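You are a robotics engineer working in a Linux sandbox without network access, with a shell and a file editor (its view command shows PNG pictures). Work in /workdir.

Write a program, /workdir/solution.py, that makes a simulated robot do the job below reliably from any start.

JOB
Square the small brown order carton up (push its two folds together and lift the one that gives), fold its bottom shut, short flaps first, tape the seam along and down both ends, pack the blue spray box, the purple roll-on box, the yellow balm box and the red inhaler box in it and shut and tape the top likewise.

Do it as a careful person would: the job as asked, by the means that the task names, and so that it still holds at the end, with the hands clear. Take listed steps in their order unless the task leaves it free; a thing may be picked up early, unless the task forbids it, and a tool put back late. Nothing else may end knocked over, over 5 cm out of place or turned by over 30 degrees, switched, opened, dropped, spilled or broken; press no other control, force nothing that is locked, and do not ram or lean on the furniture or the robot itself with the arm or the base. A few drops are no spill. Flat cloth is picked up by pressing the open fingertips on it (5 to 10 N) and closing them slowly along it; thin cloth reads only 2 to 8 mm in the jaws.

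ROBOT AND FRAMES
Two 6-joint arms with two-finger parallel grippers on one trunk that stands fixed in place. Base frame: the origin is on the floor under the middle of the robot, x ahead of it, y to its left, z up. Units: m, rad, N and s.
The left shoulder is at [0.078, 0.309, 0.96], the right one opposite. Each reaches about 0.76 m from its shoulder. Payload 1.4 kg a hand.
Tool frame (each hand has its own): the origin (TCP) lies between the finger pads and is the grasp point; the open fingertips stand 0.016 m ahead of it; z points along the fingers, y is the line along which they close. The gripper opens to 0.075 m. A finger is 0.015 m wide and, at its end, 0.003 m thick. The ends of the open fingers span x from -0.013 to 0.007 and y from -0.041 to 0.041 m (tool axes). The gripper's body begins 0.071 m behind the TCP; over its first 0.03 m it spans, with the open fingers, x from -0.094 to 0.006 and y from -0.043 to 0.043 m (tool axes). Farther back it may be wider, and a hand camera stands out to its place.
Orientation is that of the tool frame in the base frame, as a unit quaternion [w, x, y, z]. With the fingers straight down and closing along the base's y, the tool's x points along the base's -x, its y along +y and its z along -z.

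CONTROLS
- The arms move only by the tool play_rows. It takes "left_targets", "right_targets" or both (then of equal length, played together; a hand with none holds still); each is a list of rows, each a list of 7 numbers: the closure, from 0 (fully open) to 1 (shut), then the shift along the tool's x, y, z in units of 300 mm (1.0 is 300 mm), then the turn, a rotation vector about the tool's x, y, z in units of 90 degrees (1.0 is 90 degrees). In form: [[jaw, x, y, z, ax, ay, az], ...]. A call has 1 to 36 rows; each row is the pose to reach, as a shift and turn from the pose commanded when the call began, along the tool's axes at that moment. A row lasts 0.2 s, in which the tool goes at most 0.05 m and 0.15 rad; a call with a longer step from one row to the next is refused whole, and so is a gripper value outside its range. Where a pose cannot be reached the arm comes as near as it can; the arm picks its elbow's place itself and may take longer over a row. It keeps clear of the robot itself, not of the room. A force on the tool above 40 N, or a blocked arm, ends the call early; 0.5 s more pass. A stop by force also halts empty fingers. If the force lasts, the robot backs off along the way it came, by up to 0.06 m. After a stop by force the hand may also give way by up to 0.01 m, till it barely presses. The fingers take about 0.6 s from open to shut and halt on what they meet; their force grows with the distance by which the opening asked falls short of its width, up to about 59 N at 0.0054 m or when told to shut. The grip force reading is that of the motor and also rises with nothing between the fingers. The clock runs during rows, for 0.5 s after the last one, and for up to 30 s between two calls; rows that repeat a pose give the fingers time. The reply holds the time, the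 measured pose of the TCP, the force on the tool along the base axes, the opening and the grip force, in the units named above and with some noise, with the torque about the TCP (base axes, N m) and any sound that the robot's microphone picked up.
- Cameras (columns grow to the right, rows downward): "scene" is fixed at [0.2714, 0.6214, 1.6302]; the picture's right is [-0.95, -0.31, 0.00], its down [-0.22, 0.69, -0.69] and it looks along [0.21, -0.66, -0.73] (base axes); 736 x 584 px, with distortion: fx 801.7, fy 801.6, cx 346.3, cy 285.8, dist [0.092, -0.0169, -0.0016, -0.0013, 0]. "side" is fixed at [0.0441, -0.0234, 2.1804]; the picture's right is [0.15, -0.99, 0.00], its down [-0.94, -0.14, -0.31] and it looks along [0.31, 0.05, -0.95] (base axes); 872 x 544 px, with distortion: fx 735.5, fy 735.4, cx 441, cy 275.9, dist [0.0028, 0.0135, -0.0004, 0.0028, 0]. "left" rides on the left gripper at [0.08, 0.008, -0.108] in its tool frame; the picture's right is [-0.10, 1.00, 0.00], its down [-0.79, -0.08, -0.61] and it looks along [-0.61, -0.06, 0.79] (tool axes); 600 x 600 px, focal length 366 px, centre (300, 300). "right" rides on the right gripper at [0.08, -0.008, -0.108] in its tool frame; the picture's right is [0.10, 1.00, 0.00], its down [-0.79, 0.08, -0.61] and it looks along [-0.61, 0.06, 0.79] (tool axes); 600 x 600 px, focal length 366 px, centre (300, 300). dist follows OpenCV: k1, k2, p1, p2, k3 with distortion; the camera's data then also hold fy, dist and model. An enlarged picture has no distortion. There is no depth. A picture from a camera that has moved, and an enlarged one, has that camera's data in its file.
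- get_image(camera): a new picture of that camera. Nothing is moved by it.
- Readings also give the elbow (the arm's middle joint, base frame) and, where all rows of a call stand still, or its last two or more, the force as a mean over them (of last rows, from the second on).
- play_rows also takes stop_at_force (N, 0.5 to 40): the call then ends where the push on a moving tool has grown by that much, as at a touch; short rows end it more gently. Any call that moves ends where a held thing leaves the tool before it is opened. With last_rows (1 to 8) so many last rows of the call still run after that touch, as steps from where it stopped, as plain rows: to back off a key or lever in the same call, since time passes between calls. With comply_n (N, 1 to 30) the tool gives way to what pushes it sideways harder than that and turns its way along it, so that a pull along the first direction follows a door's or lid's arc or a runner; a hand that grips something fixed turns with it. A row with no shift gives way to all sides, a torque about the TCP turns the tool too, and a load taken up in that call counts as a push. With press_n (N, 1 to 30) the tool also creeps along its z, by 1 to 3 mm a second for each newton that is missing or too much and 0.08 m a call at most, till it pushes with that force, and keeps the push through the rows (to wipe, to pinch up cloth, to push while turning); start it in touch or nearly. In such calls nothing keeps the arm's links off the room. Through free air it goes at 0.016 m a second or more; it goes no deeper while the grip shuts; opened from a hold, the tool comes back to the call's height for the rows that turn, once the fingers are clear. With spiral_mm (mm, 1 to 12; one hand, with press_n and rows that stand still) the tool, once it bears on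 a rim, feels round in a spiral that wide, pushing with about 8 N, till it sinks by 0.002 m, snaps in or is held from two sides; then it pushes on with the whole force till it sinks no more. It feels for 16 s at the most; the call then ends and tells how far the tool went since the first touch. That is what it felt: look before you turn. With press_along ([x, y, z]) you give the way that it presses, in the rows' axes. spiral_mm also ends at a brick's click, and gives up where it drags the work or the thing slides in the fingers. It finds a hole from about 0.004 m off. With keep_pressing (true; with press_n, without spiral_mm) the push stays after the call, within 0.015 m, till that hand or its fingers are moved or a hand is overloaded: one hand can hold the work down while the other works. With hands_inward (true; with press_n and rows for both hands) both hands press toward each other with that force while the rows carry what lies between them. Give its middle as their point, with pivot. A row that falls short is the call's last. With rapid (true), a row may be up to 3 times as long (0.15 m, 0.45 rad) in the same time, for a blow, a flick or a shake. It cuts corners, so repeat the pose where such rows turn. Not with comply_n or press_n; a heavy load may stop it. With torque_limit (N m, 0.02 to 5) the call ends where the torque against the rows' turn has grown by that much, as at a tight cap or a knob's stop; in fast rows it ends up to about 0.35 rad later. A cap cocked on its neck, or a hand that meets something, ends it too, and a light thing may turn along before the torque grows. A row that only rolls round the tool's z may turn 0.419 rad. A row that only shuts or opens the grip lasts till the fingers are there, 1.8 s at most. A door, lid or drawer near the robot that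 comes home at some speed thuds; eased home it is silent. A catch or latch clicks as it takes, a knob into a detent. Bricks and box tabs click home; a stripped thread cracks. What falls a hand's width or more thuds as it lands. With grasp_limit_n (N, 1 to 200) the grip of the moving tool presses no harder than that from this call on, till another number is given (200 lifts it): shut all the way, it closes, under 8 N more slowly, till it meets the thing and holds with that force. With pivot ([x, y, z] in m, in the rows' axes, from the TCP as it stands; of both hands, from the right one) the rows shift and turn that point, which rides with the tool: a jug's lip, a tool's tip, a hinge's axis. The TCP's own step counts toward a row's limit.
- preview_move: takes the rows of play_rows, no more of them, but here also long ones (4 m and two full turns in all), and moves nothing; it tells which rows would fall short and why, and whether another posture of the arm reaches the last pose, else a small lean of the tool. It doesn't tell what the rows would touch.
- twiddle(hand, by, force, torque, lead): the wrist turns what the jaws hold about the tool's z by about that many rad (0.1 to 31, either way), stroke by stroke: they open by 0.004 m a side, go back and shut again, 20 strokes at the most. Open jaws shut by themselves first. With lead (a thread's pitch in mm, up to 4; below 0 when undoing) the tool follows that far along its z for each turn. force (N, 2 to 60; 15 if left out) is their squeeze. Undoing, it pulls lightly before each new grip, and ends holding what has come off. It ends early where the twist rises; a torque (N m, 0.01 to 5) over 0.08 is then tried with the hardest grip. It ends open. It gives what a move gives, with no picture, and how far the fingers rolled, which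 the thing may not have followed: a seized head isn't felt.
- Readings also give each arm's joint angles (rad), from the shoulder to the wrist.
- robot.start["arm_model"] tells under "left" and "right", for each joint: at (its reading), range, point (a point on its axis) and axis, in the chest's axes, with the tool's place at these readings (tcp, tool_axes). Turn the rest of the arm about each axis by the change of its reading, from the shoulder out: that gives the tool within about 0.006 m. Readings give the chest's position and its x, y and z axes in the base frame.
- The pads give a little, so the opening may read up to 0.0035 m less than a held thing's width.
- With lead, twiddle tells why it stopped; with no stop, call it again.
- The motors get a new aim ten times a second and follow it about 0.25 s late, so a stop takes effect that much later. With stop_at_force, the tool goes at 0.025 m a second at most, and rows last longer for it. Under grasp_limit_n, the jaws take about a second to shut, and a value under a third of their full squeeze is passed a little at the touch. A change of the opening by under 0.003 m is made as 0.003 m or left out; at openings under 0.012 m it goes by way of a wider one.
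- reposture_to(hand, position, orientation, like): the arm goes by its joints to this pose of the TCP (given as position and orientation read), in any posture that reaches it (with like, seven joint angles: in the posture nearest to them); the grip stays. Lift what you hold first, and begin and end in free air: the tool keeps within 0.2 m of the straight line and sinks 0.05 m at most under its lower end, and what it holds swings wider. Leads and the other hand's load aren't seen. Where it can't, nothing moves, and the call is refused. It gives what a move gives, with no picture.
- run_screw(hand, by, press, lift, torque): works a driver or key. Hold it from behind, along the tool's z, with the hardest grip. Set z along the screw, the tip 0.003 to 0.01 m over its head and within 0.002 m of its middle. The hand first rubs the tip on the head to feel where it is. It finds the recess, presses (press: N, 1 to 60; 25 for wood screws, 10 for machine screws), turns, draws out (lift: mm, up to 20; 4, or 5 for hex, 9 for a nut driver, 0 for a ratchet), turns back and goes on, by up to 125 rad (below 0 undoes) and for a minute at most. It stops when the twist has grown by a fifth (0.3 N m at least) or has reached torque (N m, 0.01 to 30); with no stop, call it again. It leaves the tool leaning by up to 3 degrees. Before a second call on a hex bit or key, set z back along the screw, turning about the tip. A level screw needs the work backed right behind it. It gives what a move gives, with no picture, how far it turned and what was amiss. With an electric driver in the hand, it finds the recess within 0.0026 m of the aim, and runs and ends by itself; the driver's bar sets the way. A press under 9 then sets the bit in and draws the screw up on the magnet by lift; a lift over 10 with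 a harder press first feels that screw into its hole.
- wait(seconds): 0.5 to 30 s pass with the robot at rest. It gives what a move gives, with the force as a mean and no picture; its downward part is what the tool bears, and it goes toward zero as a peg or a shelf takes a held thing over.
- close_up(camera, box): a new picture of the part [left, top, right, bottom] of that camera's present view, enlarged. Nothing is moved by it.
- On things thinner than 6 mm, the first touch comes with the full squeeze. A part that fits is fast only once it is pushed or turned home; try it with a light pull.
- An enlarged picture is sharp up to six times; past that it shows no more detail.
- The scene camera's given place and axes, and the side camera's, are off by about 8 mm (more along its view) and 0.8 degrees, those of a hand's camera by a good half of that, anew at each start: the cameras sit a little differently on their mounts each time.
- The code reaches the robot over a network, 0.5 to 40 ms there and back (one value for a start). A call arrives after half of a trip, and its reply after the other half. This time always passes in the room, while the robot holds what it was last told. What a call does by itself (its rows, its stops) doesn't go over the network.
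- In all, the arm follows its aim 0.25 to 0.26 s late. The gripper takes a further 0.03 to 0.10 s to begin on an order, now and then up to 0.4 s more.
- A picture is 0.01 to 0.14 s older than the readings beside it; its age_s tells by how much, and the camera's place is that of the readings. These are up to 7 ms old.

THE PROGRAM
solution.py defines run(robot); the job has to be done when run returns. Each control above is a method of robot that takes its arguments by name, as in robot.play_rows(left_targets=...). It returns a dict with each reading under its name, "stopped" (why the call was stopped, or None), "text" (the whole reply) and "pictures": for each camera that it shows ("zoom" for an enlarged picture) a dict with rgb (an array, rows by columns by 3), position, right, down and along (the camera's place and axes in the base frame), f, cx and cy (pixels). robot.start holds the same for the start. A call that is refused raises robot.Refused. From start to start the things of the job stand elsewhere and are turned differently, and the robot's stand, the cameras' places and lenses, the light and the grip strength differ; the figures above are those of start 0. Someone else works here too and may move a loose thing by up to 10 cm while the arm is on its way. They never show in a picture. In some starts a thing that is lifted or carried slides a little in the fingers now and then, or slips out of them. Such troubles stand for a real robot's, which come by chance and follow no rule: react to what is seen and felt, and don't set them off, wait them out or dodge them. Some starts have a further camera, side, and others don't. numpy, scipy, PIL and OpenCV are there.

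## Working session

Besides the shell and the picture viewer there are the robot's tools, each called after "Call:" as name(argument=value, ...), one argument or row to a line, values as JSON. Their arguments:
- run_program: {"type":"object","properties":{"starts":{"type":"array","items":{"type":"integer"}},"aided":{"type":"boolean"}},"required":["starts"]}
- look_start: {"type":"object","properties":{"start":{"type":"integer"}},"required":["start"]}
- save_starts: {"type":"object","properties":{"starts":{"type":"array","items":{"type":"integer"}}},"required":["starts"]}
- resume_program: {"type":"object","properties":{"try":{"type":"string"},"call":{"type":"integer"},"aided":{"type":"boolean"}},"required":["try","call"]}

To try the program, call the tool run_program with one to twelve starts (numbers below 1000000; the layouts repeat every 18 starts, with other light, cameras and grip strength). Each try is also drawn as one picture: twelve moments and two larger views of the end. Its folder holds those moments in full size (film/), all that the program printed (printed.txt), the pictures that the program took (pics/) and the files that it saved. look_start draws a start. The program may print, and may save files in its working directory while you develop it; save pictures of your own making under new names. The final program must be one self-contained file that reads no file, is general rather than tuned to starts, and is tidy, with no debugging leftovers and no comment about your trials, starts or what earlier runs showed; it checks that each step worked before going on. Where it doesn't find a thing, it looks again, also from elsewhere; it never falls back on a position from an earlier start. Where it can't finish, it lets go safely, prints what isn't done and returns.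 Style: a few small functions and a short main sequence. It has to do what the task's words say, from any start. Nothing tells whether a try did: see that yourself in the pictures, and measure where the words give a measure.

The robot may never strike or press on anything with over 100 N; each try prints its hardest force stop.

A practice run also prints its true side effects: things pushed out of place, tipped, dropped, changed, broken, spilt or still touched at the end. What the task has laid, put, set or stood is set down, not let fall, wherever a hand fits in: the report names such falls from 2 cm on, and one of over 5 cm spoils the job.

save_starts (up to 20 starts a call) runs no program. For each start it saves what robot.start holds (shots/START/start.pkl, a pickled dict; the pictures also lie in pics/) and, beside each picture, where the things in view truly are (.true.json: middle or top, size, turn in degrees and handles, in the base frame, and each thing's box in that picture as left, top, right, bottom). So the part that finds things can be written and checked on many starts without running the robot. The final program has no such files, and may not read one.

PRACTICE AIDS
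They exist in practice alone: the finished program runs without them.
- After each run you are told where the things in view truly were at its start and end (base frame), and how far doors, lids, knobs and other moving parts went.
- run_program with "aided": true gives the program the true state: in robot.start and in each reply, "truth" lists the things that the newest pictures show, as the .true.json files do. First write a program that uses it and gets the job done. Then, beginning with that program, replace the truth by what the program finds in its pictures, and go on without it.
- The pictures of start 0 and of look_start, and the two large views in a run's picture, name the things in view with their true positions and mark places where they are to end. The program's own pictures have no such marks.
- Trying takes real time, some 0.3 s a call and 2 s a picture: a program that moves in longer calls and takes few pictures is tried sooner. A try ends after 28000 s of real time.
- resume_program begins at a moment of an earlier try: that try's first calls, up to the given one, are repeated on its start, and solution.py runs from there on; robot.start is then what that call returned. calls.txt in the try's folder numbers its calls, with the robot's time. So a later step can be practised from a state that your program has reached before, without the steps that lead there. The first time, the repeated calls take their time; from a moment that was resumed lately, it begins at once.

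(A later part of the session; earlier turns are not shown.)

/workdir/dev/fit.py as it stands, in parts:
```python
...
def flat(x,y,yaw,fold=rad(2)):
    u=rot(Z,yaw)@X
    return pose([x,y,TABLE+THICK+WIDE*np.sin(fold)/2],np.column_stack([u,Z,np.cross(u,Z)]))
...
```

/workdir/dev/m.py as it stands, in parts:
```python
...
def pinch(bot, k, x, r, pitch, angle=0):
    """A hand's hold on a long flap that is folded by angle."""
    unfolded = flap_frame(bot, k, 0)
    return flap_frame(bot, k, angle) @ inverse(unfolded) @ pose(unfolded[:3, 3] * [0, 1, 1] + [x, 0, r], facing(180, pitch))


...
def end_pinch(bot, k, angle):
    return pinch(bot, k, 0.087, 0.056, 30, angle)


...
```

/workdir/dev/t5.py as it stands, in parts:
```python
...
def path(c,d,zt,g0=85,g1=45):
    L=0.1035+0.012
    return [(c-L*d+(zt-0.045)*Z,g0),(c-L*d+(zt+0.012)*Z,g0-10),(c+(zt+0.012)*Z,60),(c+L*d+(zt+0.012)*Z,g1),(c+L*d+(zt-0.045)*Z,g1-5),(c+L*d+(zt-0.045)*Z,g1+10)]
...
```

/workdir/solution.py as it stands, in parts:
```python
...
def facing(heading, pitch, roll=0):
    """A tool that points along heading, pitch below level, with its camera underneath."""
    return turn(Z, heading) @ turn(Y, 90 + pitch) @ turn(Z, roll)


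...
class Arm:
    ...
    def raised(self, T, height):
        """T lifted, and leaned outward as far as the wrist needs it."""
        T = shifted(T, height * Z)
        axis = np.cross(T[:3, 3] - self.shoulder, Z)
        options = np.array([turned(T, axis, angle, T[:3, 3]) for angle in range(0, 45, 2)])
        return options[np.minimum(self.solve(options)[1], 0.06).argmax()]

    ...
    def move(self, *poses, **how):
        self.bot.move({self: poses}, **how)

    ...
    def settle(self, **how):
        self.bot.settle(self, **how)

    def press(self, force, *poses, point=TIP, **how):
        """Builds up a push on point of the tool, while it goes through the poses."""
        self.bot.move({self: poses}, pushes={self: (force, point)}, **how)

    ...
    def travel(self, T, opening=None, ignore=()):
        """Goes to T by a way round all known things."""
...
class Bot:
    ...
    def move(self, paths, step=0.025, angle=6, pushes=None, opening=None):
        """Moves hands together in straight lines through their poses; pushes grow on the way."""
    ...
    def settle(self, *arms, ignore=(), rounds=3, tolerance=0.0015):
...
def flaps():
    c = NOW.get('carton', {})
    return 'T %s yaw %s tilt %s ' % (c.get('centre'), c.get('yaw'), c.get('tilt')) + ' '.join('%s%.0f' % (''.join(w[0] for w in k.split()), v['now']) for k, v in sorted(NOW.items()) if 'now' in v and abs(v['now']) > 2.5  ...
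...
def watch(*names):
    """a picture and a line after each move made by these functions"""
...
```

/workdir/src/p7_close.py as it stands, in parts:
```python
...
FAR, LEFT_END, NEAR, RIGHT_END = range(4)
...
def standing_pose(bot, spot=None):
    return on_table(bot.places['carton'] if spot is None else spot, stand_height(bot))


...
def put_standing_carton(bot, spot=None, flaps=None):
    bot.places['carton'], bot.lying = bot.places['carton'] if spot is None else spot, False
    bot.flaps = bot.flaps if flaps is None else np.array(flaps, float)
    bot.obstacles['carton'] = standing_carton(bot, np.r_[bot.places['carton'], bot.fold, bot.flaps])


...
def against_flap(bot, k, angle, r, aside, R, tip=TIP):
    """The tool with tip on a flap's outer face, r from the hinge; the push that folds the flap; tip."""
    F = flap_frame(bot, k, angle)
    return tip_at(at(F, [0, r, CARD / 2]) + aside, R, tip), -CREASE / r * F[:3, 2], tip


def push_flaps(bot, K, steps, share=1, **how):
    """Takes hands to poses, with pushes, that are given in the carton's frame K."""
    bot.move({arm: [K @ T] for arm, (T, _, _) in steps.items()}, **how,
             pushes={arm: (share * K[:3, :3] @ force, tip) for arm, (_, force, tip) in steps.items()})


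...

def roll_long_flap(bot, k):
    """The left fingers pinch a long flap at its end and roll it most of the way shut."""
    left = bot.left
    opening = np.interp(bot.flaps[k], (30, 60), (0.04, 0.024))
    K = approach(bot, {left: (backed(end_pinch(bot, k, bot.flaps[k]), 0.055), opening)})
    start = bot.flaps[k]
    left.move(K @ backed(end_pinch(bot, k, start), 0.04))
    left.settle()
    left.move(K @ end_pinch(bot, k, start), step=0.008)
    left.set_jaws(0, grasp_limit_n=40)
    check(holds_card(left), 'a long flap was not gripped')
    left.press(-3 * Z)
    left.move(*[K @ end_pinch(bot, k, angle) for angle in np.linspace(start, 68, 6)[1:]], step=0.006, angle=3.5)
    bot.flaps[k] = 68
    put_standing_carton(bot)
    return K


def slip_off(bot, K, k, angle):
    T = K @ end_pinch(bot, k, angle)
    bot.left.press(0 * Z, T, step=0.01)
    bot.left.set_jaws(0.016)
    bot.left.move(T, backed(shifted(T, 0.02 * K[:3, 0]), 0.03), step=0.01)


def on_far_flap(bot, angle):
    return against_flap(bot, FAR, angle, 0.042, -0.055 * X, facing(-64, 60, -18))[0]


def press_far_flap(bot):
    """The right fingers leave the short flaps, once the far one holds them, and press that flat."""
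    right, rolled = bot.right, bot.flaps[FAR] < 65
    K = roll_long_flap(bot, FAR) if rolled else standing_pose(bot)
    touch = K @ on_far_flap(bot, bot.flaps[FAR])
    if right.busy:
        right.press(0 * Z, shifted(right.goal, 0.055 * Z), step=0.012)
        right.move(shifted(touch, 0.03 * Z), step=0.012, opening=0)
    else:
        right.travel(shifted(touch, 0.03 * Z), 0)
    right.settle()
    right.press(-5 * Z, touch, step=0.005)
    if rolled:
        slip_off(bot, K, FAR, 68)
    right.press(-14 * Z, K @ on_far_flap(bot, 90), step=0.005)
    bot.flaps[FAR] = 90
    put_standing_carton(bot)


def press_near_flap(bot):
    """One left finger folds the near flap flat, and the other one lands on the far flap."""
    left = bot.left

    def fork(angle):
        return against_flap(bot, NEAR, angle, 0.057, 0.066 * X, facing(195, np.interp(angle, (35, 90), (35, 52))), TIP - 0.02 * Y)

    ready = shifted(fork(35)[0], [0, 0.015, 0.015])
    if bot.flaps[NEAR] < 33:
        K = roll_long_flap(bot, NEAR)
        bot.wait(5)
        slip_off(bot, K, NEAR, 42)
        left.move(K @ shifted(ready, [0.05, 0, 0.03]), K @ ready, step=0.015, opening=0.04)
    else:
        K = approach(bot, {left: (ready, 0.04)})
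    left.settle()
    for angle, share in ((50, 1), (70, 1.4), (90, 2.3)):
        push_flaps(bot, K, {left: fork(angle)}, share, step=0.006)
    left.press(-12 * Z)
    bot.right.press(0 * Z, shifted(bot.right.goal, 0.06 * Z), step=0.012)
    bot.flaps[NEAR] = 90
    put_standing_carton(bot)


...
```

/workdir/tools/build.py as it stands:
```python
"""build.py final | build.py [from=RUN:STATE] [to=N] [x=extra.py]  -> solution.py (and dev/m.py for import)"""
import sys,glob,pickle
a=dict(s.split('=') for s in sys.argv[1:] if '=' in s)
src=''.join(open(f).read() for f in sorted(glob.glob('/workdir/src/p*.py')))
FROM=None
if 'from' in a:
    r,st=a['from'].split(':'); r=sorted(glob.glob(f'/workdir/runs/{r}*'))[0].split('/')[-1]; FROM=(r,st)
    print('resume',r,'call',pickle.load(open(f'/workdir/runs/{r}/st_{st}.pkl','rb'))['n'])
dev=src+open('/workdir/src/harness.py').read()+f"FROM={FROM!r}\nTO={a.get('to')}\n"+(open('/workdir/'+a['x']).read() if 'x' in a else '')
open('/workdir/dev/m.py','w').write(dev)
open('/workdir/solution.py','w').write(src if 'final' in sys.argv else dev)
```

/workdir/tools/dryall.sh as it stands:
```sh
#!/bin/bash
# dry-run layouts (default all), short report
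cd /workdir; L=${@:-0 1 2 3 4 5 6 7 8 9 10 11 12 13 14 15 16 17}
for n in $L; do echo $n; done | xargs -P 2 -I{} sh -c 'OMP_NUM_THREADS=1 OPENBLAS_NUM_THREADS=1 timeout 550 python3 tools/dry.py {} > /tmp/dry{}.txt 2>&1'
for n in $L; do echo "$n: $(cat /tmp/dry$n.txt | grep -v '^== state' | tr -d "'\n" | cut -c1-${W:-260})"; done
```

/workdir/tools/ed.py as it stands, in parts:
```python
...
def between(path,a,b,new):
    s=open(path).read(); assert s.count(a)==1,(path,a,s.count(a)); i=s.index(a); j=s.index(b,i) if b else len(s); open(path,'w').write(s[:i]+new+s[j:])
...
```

View /workdir/v/a.png

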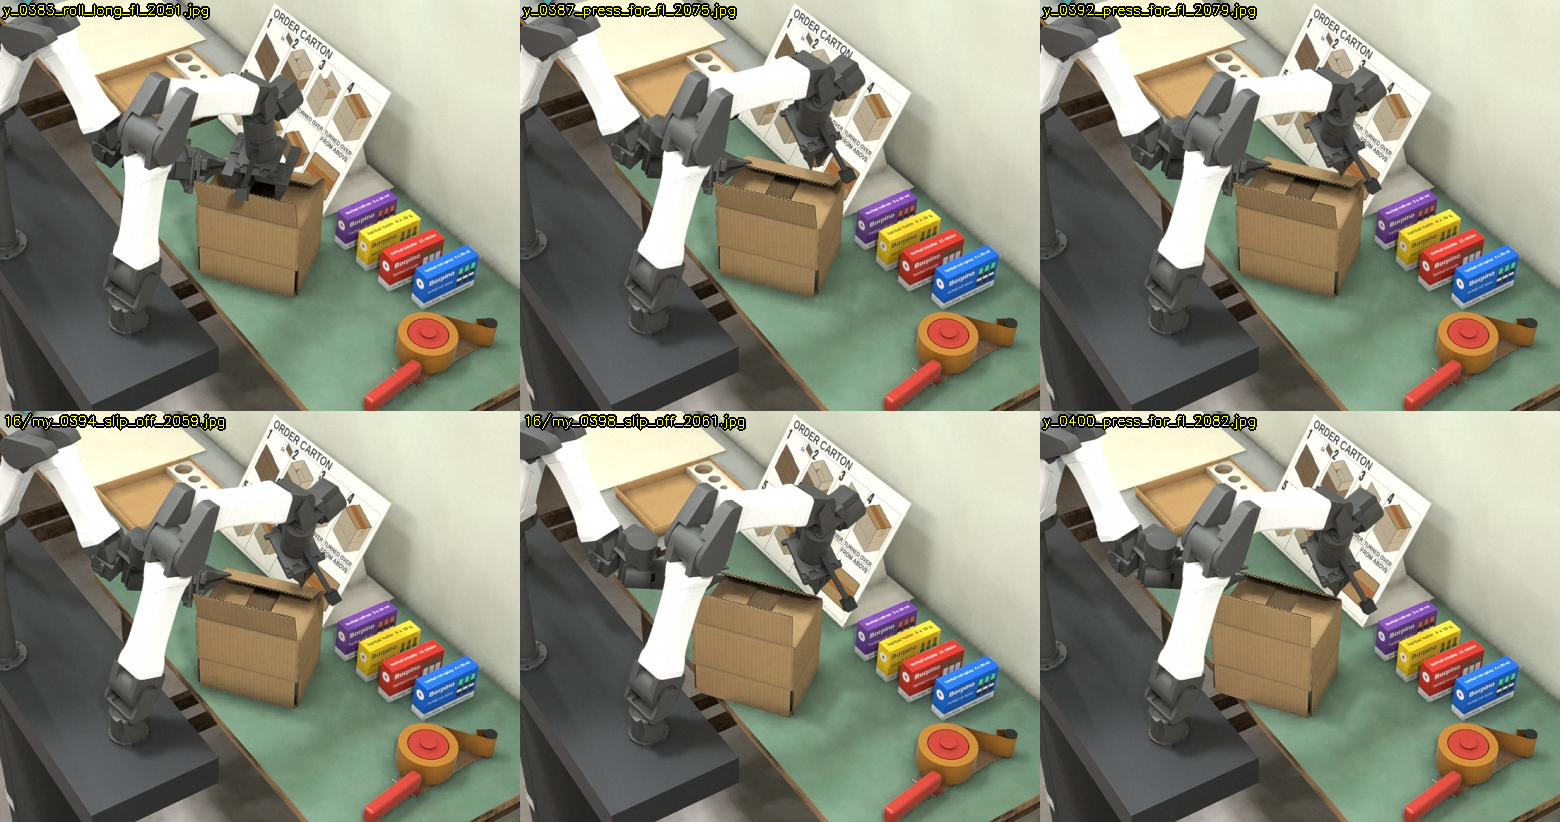

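```bash
cd /workdir && grep -n "def on_far_flap" -A22 /tmp/src_before_recovery/p7_close.py | head -30; grep -n "def on_far_flap" -A22 runs/097_start3/solution.py; python3 - <<'EOF'
import sys; sys.path.insert(0,'tools'); from ed import *
between(p7,"def on_far_flap(bot, angle):","def press_near_flap(bot):",'''def press_far_flap(bot):
    """The right fingers leave the short flaps, once the far one holds them, and press that flat.

    They come down steeply so as not to slip, and then lean away to make room for the left arm.
    """
    right, rolled = bot.right, bot.flaps[FAR] < ROLLED - 5

    def on_flap(angle, R=facing(-90, 76)):
        return against_flap(bot, FAR, angle, 0.044, -0.055 * X, R)

    K = roll_long_flap(bot, FAR) if rolled else standing_pose(bot)
    above = right.raised(K @ on_flap(bot.flaps[FAR])[0], 0.035)
    if right.busy:
        right.press(0 * Z, right.raised(right.goal, 0.05), step=0.012)
        right.move(above, step=0.012, opening=0)
    else:
        right.travel(above, 0)
    right.settle()
    push_flaps(bot, K, {right: on_flap(bot.flaps[FAR])}, 1.2, step=0.005)
    if rolled:
        slip_off(bot, K, FAR, ROLLED)
    push_flaps(bot, K, {right: on_flap(90)}, 3, step=0.005)
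    right.move(K @ on_flap(90, facing(-64, 60, -18))[0], angle=4)
    bot.flaps[FAR] = 90
    put_standing_carton(bot)


''')
sub(p7,"np.linspace(start, 68, 6)[1:]], step=0.006, angle=3.5)\n    bot.flaps[k] = 68","np.linspace(start, end, 6)[1:]], step=0.006, angle=3.5)\n    bot.flaps[k] = end")
sub(p7,"def roll_long_flap(bot, k):","def roll_long_flap(bot, k, end):")
sub(p7,"roll_long_flap(bot, FAR)","roll_long_flap(bot, FAR, 76)"); sub(p7,"roll_long_flap(bot, NEAR)","roll_long_flap(bot, NEAR, 68)")
sub(p7,"bot.flaps[FAR] < ROLLED - 5","bot.flaps[FAR] < 70"); sub(p7,"slip_off(bot, K, FAR, ROLLED)","slip_off(bot, K, FAR, 76)")
EOF
cat > x/c.py <<'EOF'
watch('press_far_flap','slip_off','roll_long_flap','press_near_flap')
def extra(bot):
    press_far_flap(bot); press_near_flap(bot)
EOF
python3 tools/build.py from=104_start16:c367 x=x/c.py
```

```text
265:def on_far_flap(bot, angle):
266-    return against_flap(bot, FAR, angle, 0.042, -0.043 * X, facing(-90, 76))
267-
268-
269-def press_far_flap(bot, K):
270-    """The right fingers leave the short flaps, which the far one now holds, and press that flat."""
271-    right, above = bot.right, shifted(on_far_flap(bot, 68)[0], 0.03 * Z)
272-    right.press(0 * Z, shifted(right.goal, 0.055 * Z), step=0.012)
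273-    right.move(K @ above, step=0.012, opening=0)
274-    right.settle()
275-    push_flaps(bot, K, {right: on_far_flap(bot, 68)}, step=0.005)
276-    slip_off(bot, K, FAR, 68)
277-    right.press(-14 * Z, K @ on_far_flap(bot, 90)[0], step=0.005)
278-    bot.flaps[FAR] = 90
279-    put_standing_carton(bot)
280-
281-
282-def press_near_flap(bot, K):
283-    """One left finger folds the near flap flat, and the other one lands on the far flap."""
284-    left = bot.left
285-
286-    def fork(angle):
287-        return against_flap(bot, NEAR, angle, 0.057, 0.066 * X, facing(195, np.interp(angle, (35, 90), (35, 52))), TIP - 0.02 * Y)
2020:def on_far_flap(bot, angle):
2021-    return against_flap(bot, FAR, angle, 0.042, -0.043 * X, facing(-90, 76))
2022-
2023-
2024-def press_far_flap(bot):
2025-    """The right fingers leave the short flaps, once the far one holds them, and press that flat."""
2026-    right, rolled = bot.right, bot.flaps[FAR] < 65
2027-    K = roll_long_flap(bot, FAR) if rolled else standing_pose(bot)
2028-    touch = on_far_flap(bot, bot.flaps[FAR])
2029-    if right.busy:
2030-        right.press(0 * Z, shifted(right.goal, 0.055 * Z), step=0.012)
2031-        right.move(K @ shifted(touch[0], 0.03 * Z), step=0.012, opening=0)
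2032-    else:
2033-        right.travel(K @ shifted(touch[0], 0.03 * Z), 0)
2034-    right.settle()
2035-    push_flaps(bot, K, {right: touch}, step=0.005)
2036-    if rolled:
2037-        slip_off(bot, K, FAR, 68)
2038-    right.press(-14 * Z, K @ on_far_flap(bot, 90)[0], step=0.005)
2039-    bot.flaps[FAR] = 90
2040-    put_standing_carton(bot)
2041-
2042-
resume 104_start16 call 367
```

Call:
resume_program(
  try="104_start16",
  call=367,
  aided=true,
)

```text
start 16: the program ran to its end; ended at 644 s after 70 calls; force stops 0; side effects: order carton back bottom is still touched; order carton front bottom is still touched; picture: runs/105_start16/film.png
truly, at the start (base frame, m): small brown order carton middle [0.402, -0.193, 0.742], turned -59.0 degrees; blue spray box middle [0.403, 0.229, 0.757], turned 178.0 degrees; small brown order carton inside top [0.362, -0.217, 0.818], turned -59.0 degrees; purple roll-on box middle [0.448, 0.133, 0.781], turned 2.0 degrees; yellow balm box middle [0.383, 0.072, 0.781], turned 5.0 degrees; red inhaler box middle [0.389, -0.009, 0.781], turned -2.0 degrees; small brown order carton left bottom flap middle [0.314, -0.216, 0.748], turned to 0.0 degrees (shut 90.0, open 0.0); small brown order carton front bottom flap middle [0.324, -0.24, 0.742], turned to 0.0 degrees (shut 90.0, open 0.0); small brown order carton left wall middle [0.389, -0.172, 0.748], turned to 2.0 degrees (shut 90.0, open 0.0); small brown order carton back bottom flap middle [0.4, -0.369, 0.751], turned to 0.0 degrees (shut 90.0, open 0.0); small brown order carton left top flap middle [0.465, -0.127, 0.748], turned to 0.0 degrees (shut 90.0, open 0.0); small brown order carton back wall middle [0.479, -0.322, 0.751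], turned to 178.0 degrees (shut 90.0, open 0.0); small brown order carton front top flap middle [0.481, -0.147, 0.742], turned to 0.0 degrees (shut 90.0, open 0.0); small brown order carton right bottom flap middle [0.416, -0.388, 0.744], turned to -0.0 degrees (shut 90.0, open 0.0); small brown order carton back top flap middle [0.557, -0.276, 0.751], turned to 0.0 degrees (shut 90.0, open 0.0); brown gift tray middle [0.55, 0.45, 0.755], turned -90.0 degrees
truly, at the end (base frame, m): small brown order carton middle [0.348, -0.247, 0.869], turned -48.0 degrees; blue spray box middle [0.667, -0.448, 0.781], turned 0.0 degrees; small brown order carton inside top [0.406, -0.196, 0.916], turned -48.0 degrees; purple roll-on box middle [0.641, -0.233, 0.781], turned 1.0 degrees; yellow balm box middle [0.64, -0.307, 0.781], turned 0.0 degrees; red inhaler box middle [0.642, -0.376, 0.781], turned -1.0 degrees; small brown order carton left bottom flap middle [0.363, -0.148, 0.918], turned to 90.0 degrees (shut 90.0, open 0.0); small brown order carton left wall middle [0.338, -0.12, 0.869], turned to 90.2 degrees (shut 90.0, open 0.0); small brown order carton front bottom flap middle [0.377, -0.222, 0.922], turned to 90.2 degrees (shut 90.0, open 0.0); small brown order carton right bottom flap middle [0.448, -0.243, 0.918], turned to 90.0 degrees (shut 90.0, open 0.0); small brown order carton back bottom flap middle [0.434, -0.17, 0.922], turned to 90.3 degrees (shut 90.0, open 0.0); small brown order carton back wall middle [0.462, -0.144, 0.869], turned to 89.8 degrees (shut 90.0, open 0.0); small brown order carton right wall middle [0.473, -0.272, 0.869], turned to 90.2 degrees (shut 90.0, open 0.0); small brown order carton left top flap middle [0.338, -0.12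, 0.781], turned to 0.0 degrees (shut 90.0, open 0.0); small brown order carton front top flap middle [0.348, -0.247, 0.778], turned to 0.1 degrees (shut 90.0, open 0.0); small brown order carton back top flap middle [0.461, -0.145, 0.778], turned to 2.2 degrees (shut 90.0, open 0.0)
truly, parts that move: small brown order carton left bottom flap turns from 90 (shut) to 0 (open) degrees: 0 at the start, 0 to 107.9 on the way, 90 at the end; small brown order carton front bottom flap turns from 90 (shut) to 0 (open) degrees: 0 at the start, -27.6 to 90.3 on the way, 90.2 at the end; small brown order carton left wall turns from 90 (shut) to 0 (open) degrees: 2 at the start, 2 to 91.7 on the way, 90.2 at the end; small brown order carton back bottom flap turns from 90 (shut) to 0 (open) degrees: 0 at the start, -1.3 to 90.3 on the way, 90.3 at the end; small brown order carton left top flap turns from 90 (shut) to 0 (open) degrees: 0 at the start, 0 to 0 on the way, 0 at the end; small brown order carton back wall turns from 90 (shut) to 0 (open) degrees: 178 at the start, 88.3 to 178 on the way, 89.8 at the end; small brown order carton front top flap turns from 90 (shut) to 0 (open) degrees: 0 at the start, -4.4 to 4.2 on the way, 0.1 at the end; small brown order carton right bottom flap turns from 90 (shut) to 0 (open) degrees: -0 at the start, -0 to 96.1 on the way, 90 at the end
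r[-3 -1 0] c[-3 6 -1] 88 ftf4 lbf96 lw91 rbf96 rw91
378 roll_long_fl_2047 l[3 -2 2] r[-2 -1 1] c[-3 6 -1] 88 ftf4 lbf96 lw91 rbf95 rw91
381 roll_long_fl_2050 l[2 1 0] r[-1 0 0] c[-2 4 -1] 90 lbf95 lw90 rbf94 rw90
383 roll_long_fl_2051 l[1 7 13] r[0 5 1] c[-3 6 -1] 86 bbf67 fbf-23 ftf-4 lbf96 lw89 rbf96 rw89
385 press_far_fl_2077 l[0 7 14] r[4 6 1] c[-5 6 -1] 85 bbf68 fbf-23 ftf-4 lbf88 lw89 rbf89 rw89
387 press_far_fl_2078 l[0 8 15] r[3 6 3] c[-5 6 -1] 85 bbf68 fbf-23 lbf88 lw89 rbf89 rw89
391 press_far_fl_2082 l[1 8 7] r[2 6 7] c[-6 9 -1] 88 bbf71 fbf-28 lbf89 lw90 rbf88 rw90
393 slip_off_2059 l[1 7 8] r[2 6 7] c[-6 9 -1] 88 bbf71 fbf-28 lbf89 lw90 rbf88 rw90
   NOTE 394 ["left hand out of reach, approached as far as the arm can: row 1 (row 1: the arm can't take that pose from this posture; short by 0.0 m and 0.07 rad)"]
397 slip_off_2061 l[1 -1 1] r[1 7 5] c[-7 18 3] 90 bbf67 fbf-11 lbf88 lw90 rbf88 rw90
399 press_far_fl_2085 r[2 10 -3] c[-7 18 3] 90 bbf90 fbf-11 lbf90 lw90 rbf90 rw90
401 press_far_fl_2086 r[5 11 -2] c[-7 17 3] 90 bbf90 fbf-11 lbf90 lw90 rbf90 rw90
  405 carton [  0.404  -0.192 131.521] fold 90 [ 90.  91. -10.  92.] err [-1.  3. -0.]  90 bbf90 fbf-11 lbf90 lw90 rbf90 rw90 q 0.78 [113, 154, 89]
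  409 carton [  0.404  -0.192 131.631] fold 90 [ 90.  89. -10.  92.] err [-1.  3. -0.]  90 bbf90 fbf-11 lbf90 lw90 rbf90 rw90 q 0.75 [129, 153, 105]
411 roll_long_fl_2045 l[3 1 -3] r[6 10 -2] c[-3 1 0] 90 bbf90 fbf-11 lbf90 lw90 rbf90 rw90
414 roll_long_fl_2047 l[0 -1 -0] r[6 10 -2] c[-3 1 0] 90 bbf90 fbf-11 lbf90 lw90 rbf90 rw90
417 roll_long_fl_2050 l[0 0 1] r[6 10 -3] c[-3 1 0] 90 bbf90 fbf-11 lbf90 lw90 rbf90 rw90
419 roll_long_fl_2051 l[1 -3 -1] r[6 9 -2] c[-3 -1 -1] 90 bbf90 btf3 fbf67 lbf90 lw90 rbf90 rw90
422 slip_off_2059 l[-1 -1 1] r[5 9 -2] c[-4 1 0] 90 bbf90 btf3 fbf42 lbf90 lw90 rbf90 rw90
425 slip_off_2061 l[-2 -1 -0] r[6 10 -2] c[-4 1 0] 90 bbf90 btf3 fbf38 lbf90 lw90 rbf90 rw90
427 press_near_f_2103 l[1 0 -0] r[6 9 -2] c[-4 1 0] 90 bbf90 btf3 fbf38 lbf90 lw90 rbf90 rw90
429 press_near_f_2108 l[-1 -6 1] r[6 9 -2] c[-4 1 0] 90 bbf90 btf3 fbf54 lbf90 lw90 rbf90 rw90
431 press_near_f_2108 l[-3 -2 1] r[6 9 -2] c[-4 1 0] 90 bbf90 btf3 fbf70 lbf90 lw90 rbf90 rw90
433 press_near_f_2108 l[-2 -1 1] r[6 9 -2] c[-4 1 0] 90 bbf90 btf3 fbf90 lbf90 lw90 rbf90 rw90
435 press_near_f_2109 l[-1 0 -0] r[6 9 -2] c[-4 1 0] 90 bbf90 btf3 fbf90 lbf90 lw90 rbf90 rw90
437 press_near_f_2110 l[-1 1 -0] r[-2 -1 0] c[-3 1 0] 90 bbf90 fbf90 lbf90 lw90 rbf90 rw90
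```

```bash
cd /workdir && python3 - <<'EOF'
import sys; sys.path.insert(0,'tools'); from ed import *
sub(p7,"roll_long_flap(bot, FAR, 76)","roll_long_flap(bot, FAR, 73)"); sub(p7,"slip_off(bot, K, FAR, 76)","slip_off(bot, K, FAR, 73)")
sub(p7,"return pinch(bot, k, 0.087, 0.056, 30, angle)","return pinch(bot, k, 0.089, 0.057, 20, angle)")
EOF
python3 tools/build.py >/dev/null; tools/dryall.sh 0 8 3 9;  python3 tools/build.py from=104_start16:c367 x=x/c.py
```

```text
0: t=1555 calls=640 trunkL/slip_off^:2061=-2 leafletL/pick_box:1517=-1 trunkL/approach^:1870=4
8: t=1582 calls=650 roomL/slip_off^:2061=-10 trunkL/slip_off^:2061=-5 hands/play:1376=-4 roomL/approach^:1870=-3 trunkL/roll_long_flap^:2047=-2 gunR/pick_gun:2167=-1 gunR/pick_gun^:2167=-1 trunkL/press_near_flap^:2103=0 trunkL/approach^:1870=3 links-30/approach:1
3: t=1558 calls=645 trunkL/slip_off^:2061=-3 hands/play:1376=-2 trunkL/roll_long_flap^:2051=3
9: t=1499 calls=610 trunkL/slip_off^:2061=-5 trunkL/roll_long_flap^:2047=-2 hands/play:1376=-0 trunkL/press_near_flap^:2103=0 trunkL/approach^:1870=3 redR/pick_box:1517=3
resume 104_start16 call 367
```

Call:
resume_program(
  try="104_start16",
  call=367,
  aided=true,
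)

```text
start 16: the program ran to its end; ended at 641 s after 71 calls; force stops 0; side effects: order carton back bottom is still touched; order carton front bottom is still touched; picture: runs/106_start16/film.png
truly, at the start (base frame, m): small brown order carton middle [0.402, -0.193, 0.742], turned -59.0 degrees; blue spray box middle [0.403, 0.229, 0.757], turned 178.0 degrees; small brown order carton inside top [0.362, -0.217, 0.818], turned -59.0 degrees; purple roll-on box middle [0.448, 0.133, 0.781], turned 2.0 degrees; yellow balm box middle [0.383, 0.072, 0.781], turned 5.0 degrees; red inhaler box middle [0.389, -0.009, 0.781], turned -2.0 degrees; small brown order carton left bottom flap middle [0.314, -0.216, 0.748], turned to 0.0 degrees (shut 90.0, open 0.0); small brown order carton front bottom flap middle [0.324, -0.24, 0.742], turned to 0.0 degrees (shut 90.0, open 0.0); small brown order carton left wall middle [0.389, -0.172, 0.748], turned to 2.0 degrees (shut 90.0, open 0.0); small brown order carton back bottom flap middle [0.4, -0.369, 0.751], turned to 0.0 degrees (shut 90.0, open 0.0); small brown order carton left top flap middle [0.465, -0.127, 0.748], turned to 0.0 degrees (shut 90.0, open 0.0); small brown order carton back wall middle [0.479, -0.322, 0.751], turned to 178.0 degrees (shut 90.0, open 0.0); small brown order carton front top flap middle [0.481, -0.147, 0.742], turned to 0.0 degrees (shut 90.0, open 0.0); small brown order carton right bottom flap middle [0.416, -0.388, 0.744], turned to -0.0 degrees (shut 90.0, open 0.0); small brown order carton back top flap middle [0.557, -0.276, 0.751], turned to 0.0 degrees (shut 90.0, open 0.0); brown gift tray middle [0.55, 0.45, 0.755], turned -90.0 degrees
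truly, at the end (base frame, m): small brown order carton middle [0.352, -0.231, 0.869], turned -52.0 degrees; blue spray box middle [0.667, -0.448, 0.781], turned 0.0 degrees; small brown order carton inside top [0.412, -0.184, 0.916], turned -52.0 degrees; purple roll-on box middle [0.641, -0.233, 0.781], turned 1.0 degrees; yellow balm box middle [0.64, -0.307, 0.781], turned 0.0 degrees; red inhaler box middle [0.642, -0.376, 0.781], turned -1.0 degrees; small brown order carton left bottom flap middle [0.373, -0.135, 0.918], turned to 90.0 degrees (shut 90.0, open 0.0); small brown order carton left wall middle [0.35, -0.104, 0.869], turned to 89.2 degrees (shut 90.0, open 0.0); small brown order carton right bottom flap middle [0.452, -0.235, 0.918], turned to 90.0 degrees (shut 90.0, open 0.0); small brown order carton front bottom flap middle [0.382, -0.208, 0.922], turned to 90.3 degrees (shut 90.0, open 0.0); small brown order carton back bottom flap middle [0.444, -0.162, 0.922], turned to 90.3 degrees (shut 90.0, open 0.0); small brown order carton right wall middle [0.476, -0.265, 0.869], turned to 89.2 degrees (shut 90.0, open 0.0); small brown order carton back wall middle [0.474, -0.138, 0.869], turned to 90.8 degrees (shut 90.0, open 0.0); small brown order carton left top flap middle [0.35, -0.104, 0.781], turned to 0.0 degrees (shut 90.0, open 0.0); small brown order carton front top flap middle [0.352, -0.231, 0.778], turned to -0.3 degrees (shut 90.0, open 0.0); small brown order carton right top flap middle [0.475, -0.265, 0.782], turned to -0.0 degrees (shut 90.0, open 0.0)
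truly, parts that move: small brown order carton left bottom flap turns from 90 (shut) to 0 (open) degrees: 0 at the start, 0 to 96.5 on the way, 90 at the end; small brown order carton front bottom flap turns from 90 (shut) to 0 (open) degrees: 0 at the start, -0.4 to 90.3 on the way, 90.3 at the end; small brown order carton left wall turns from 90 (shut) to 0 (open) degrees: 2 at the start, 2 to 90.9 on the way, 89.2 at the end; small brown order carton back bottom flap turns from 90 (shut) to 0 (open) degrees: 0 at the start, -1.1 to 90.3 on the way, 90.3 at the end; small brown order carton left top flap turns from 90 (shut) to 0 (open) degrees: 0 at the start, 0 to 0 on the way, 0 at the end; small brown order carton back wall turns from 90 (shut) to 0 (open) degrees: 178 at the start, 89.1 to 178 on the way, 90.8 at the end; small brown order carton front top flap turns from 90 (shut) to 0 (open) degrees: 0 at the start, -0.8 to 4.2 on the way, -0.3 at the end; small brown order carton right bottom flap turns from 90 (shut) to 0 (open) degrees: -0 at the start, -0 to 95.7 on the way, 90 at the end
  371 carton [  0.413  -0.18  128.71 ] fold 90 [ 2. 98. -8. 92.] err [2. 6. 1.]  88 ftf4 lbf96 lw91 rbf96 rw91 q 0.67 [69, 170, 103]
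373 roll_long_fl_2045 l[2 3 -6] r[-3 -1 -1] c[-3 6 -1] 88 ftf4 lbf96 lw91 rbf96 rw91
378 roll_long_fl_2047 l[1 0 2] r[-2 -1 1] c[-3 6 -1] 88 ftf4 lbf96 lw91 rbf96 rw91
381 roll_long_fl_2050 l[0 5 2] r[0 1 0] c[-2 8 -1] 90 ftf3 lbf95 lw90 rbf94 rw90
383 roll_long_fl_2051 l[0 7 2] r[0 1 1] c[-3 8 -1] 90 bbf71 ftf3 lbf94 lw89 rbf94 rw89
385 press_far_fl_2077 l[0 6 1] r[4 7 1] c[-3 8 -1] 90 bbf72 ftf3 lbf88 lw89 rbf89 rw89
387 press_far_fl_2078 l[1 6 1] r[4 6 3] c[-3 7 -1] 90 bbf72 lbf88 lw89 rbf89 rw89
392 press_far_fl_2082 l[1 6 0] r[3 10 1] c[-3 7 -1] 90 bbf73 lbf88 lw89 rbf89 rw89
394 slip_off_2059 l[0 6 1] r[3 10 1] c[-3 7 -1] 90 bbf73 lbf88 lw89 rbf89 rw89
397 slip_off_2061 l[1 -1 1] r[3 11 -1] c[-3 7 -1] 90 bbf76 lbf89 lw89 rbf89 rw89
399 press_far_fl_2085 r[3 10 -3] c[-3 7 -1] 90 bbf90 lbf90 lw89 rbf90 rw89
401 press_far_fl_2086 r[6 10 -2] c[-2 4 -1] 90 bbf90 btf3 lbf90 lw89 rbf90 rw89
  405 carton [  0.411  -0.181 127.765] fold 89 [90. 98. -0. 92.] err [-1.  3. -0.]  90 bbf90 lbf90 lw89 rbf90 rw89 q 0.73 [97, 139, 143]
407 roll_long_fl_2045 l[0 -4 -2] r[6 10 -2] c[-4 1 0] 90 bbf90 lbf90 lw89 rbf90 rw89
412 roll_long_fl_2047 l[2 0 0] r[7 10 -2] c[-4 1 0] 90 bbf90 lbf90 lw89 rbf90 rw89
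415 roll_long_fl_2050 l[1 0 1] r[6 10 -2] c[-4 1 0] 90 bbf90 lbf90 lw89 rbf90 rw89
417 roll_long_fl_2051 l[2 -4 1] r[7 10 -2] c[-4 0 0] 90 bbf90 fbf67 lbf90 lw89 rbf90 rw89
420 slip_off_2059 l[1 -1 3] r[6 10 -2] c[-4 0 0] 90 bbf90 fbf43 lbf90 lw89 rbf90 rw89
423 slip_off_2061 l[0 1 3] r[7 10 -2] c[-4 0 0] 90 bbf90 fbf38 lbf90 lw89 rbf90 rw89
425 press_near_f_2103 l[3 3 -2] r[7 10 -2] c[-4 0 0] 90 bbf90 fbf38 lbf90 lw89 rbf90 rw89
430 press_near_f_2108 l[0 -5 -1] r[6 10 -2] c[-4 0 0] 90 bbf90 fbf55 lbf90 lw89 rbf90 rw89
432 press_near_f_2108 l[-2 -2 0] r[6 9 -2] c[-4 0 0] 90 bbf90 fbf72 lbf90 lw89 rbf90 rw89
434 press_near_f_2108 l[-1 -1 1] r[6 9 -2] c[-4 0 0] 90 bbf90 fbf90 lbf90 lw89 rbf90 rw89
436 press_near_f_2109 l[0 1 -0] r[6 9 -2] c[-4 0 0] 90 bbf90 fbf90 lbf90 lw89 rbf90 rw89
438 press_near_f_2110 l[0 2 -0] r[-2 -1 -5] c[-4 0 0] 90 bbf90 fbf90 lbf90 lw89 rbf90 rw89
```

```bash
cd /workdir && wc -l src/*.py
```

```text
   197 src/harness.py
   149 src/p1_geometry.py
   432 src/p2_arm.py
   247 src/p3_vision.py
   377 src/p4_things.py
   418 src/p5_boxes.py
   171 src/p6_square.py
   328 src/p7_close.py
   222 src/p8_tape.py
   128 src/p8b_pack.py
    70 src/p9_main.py
  2739 total
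```

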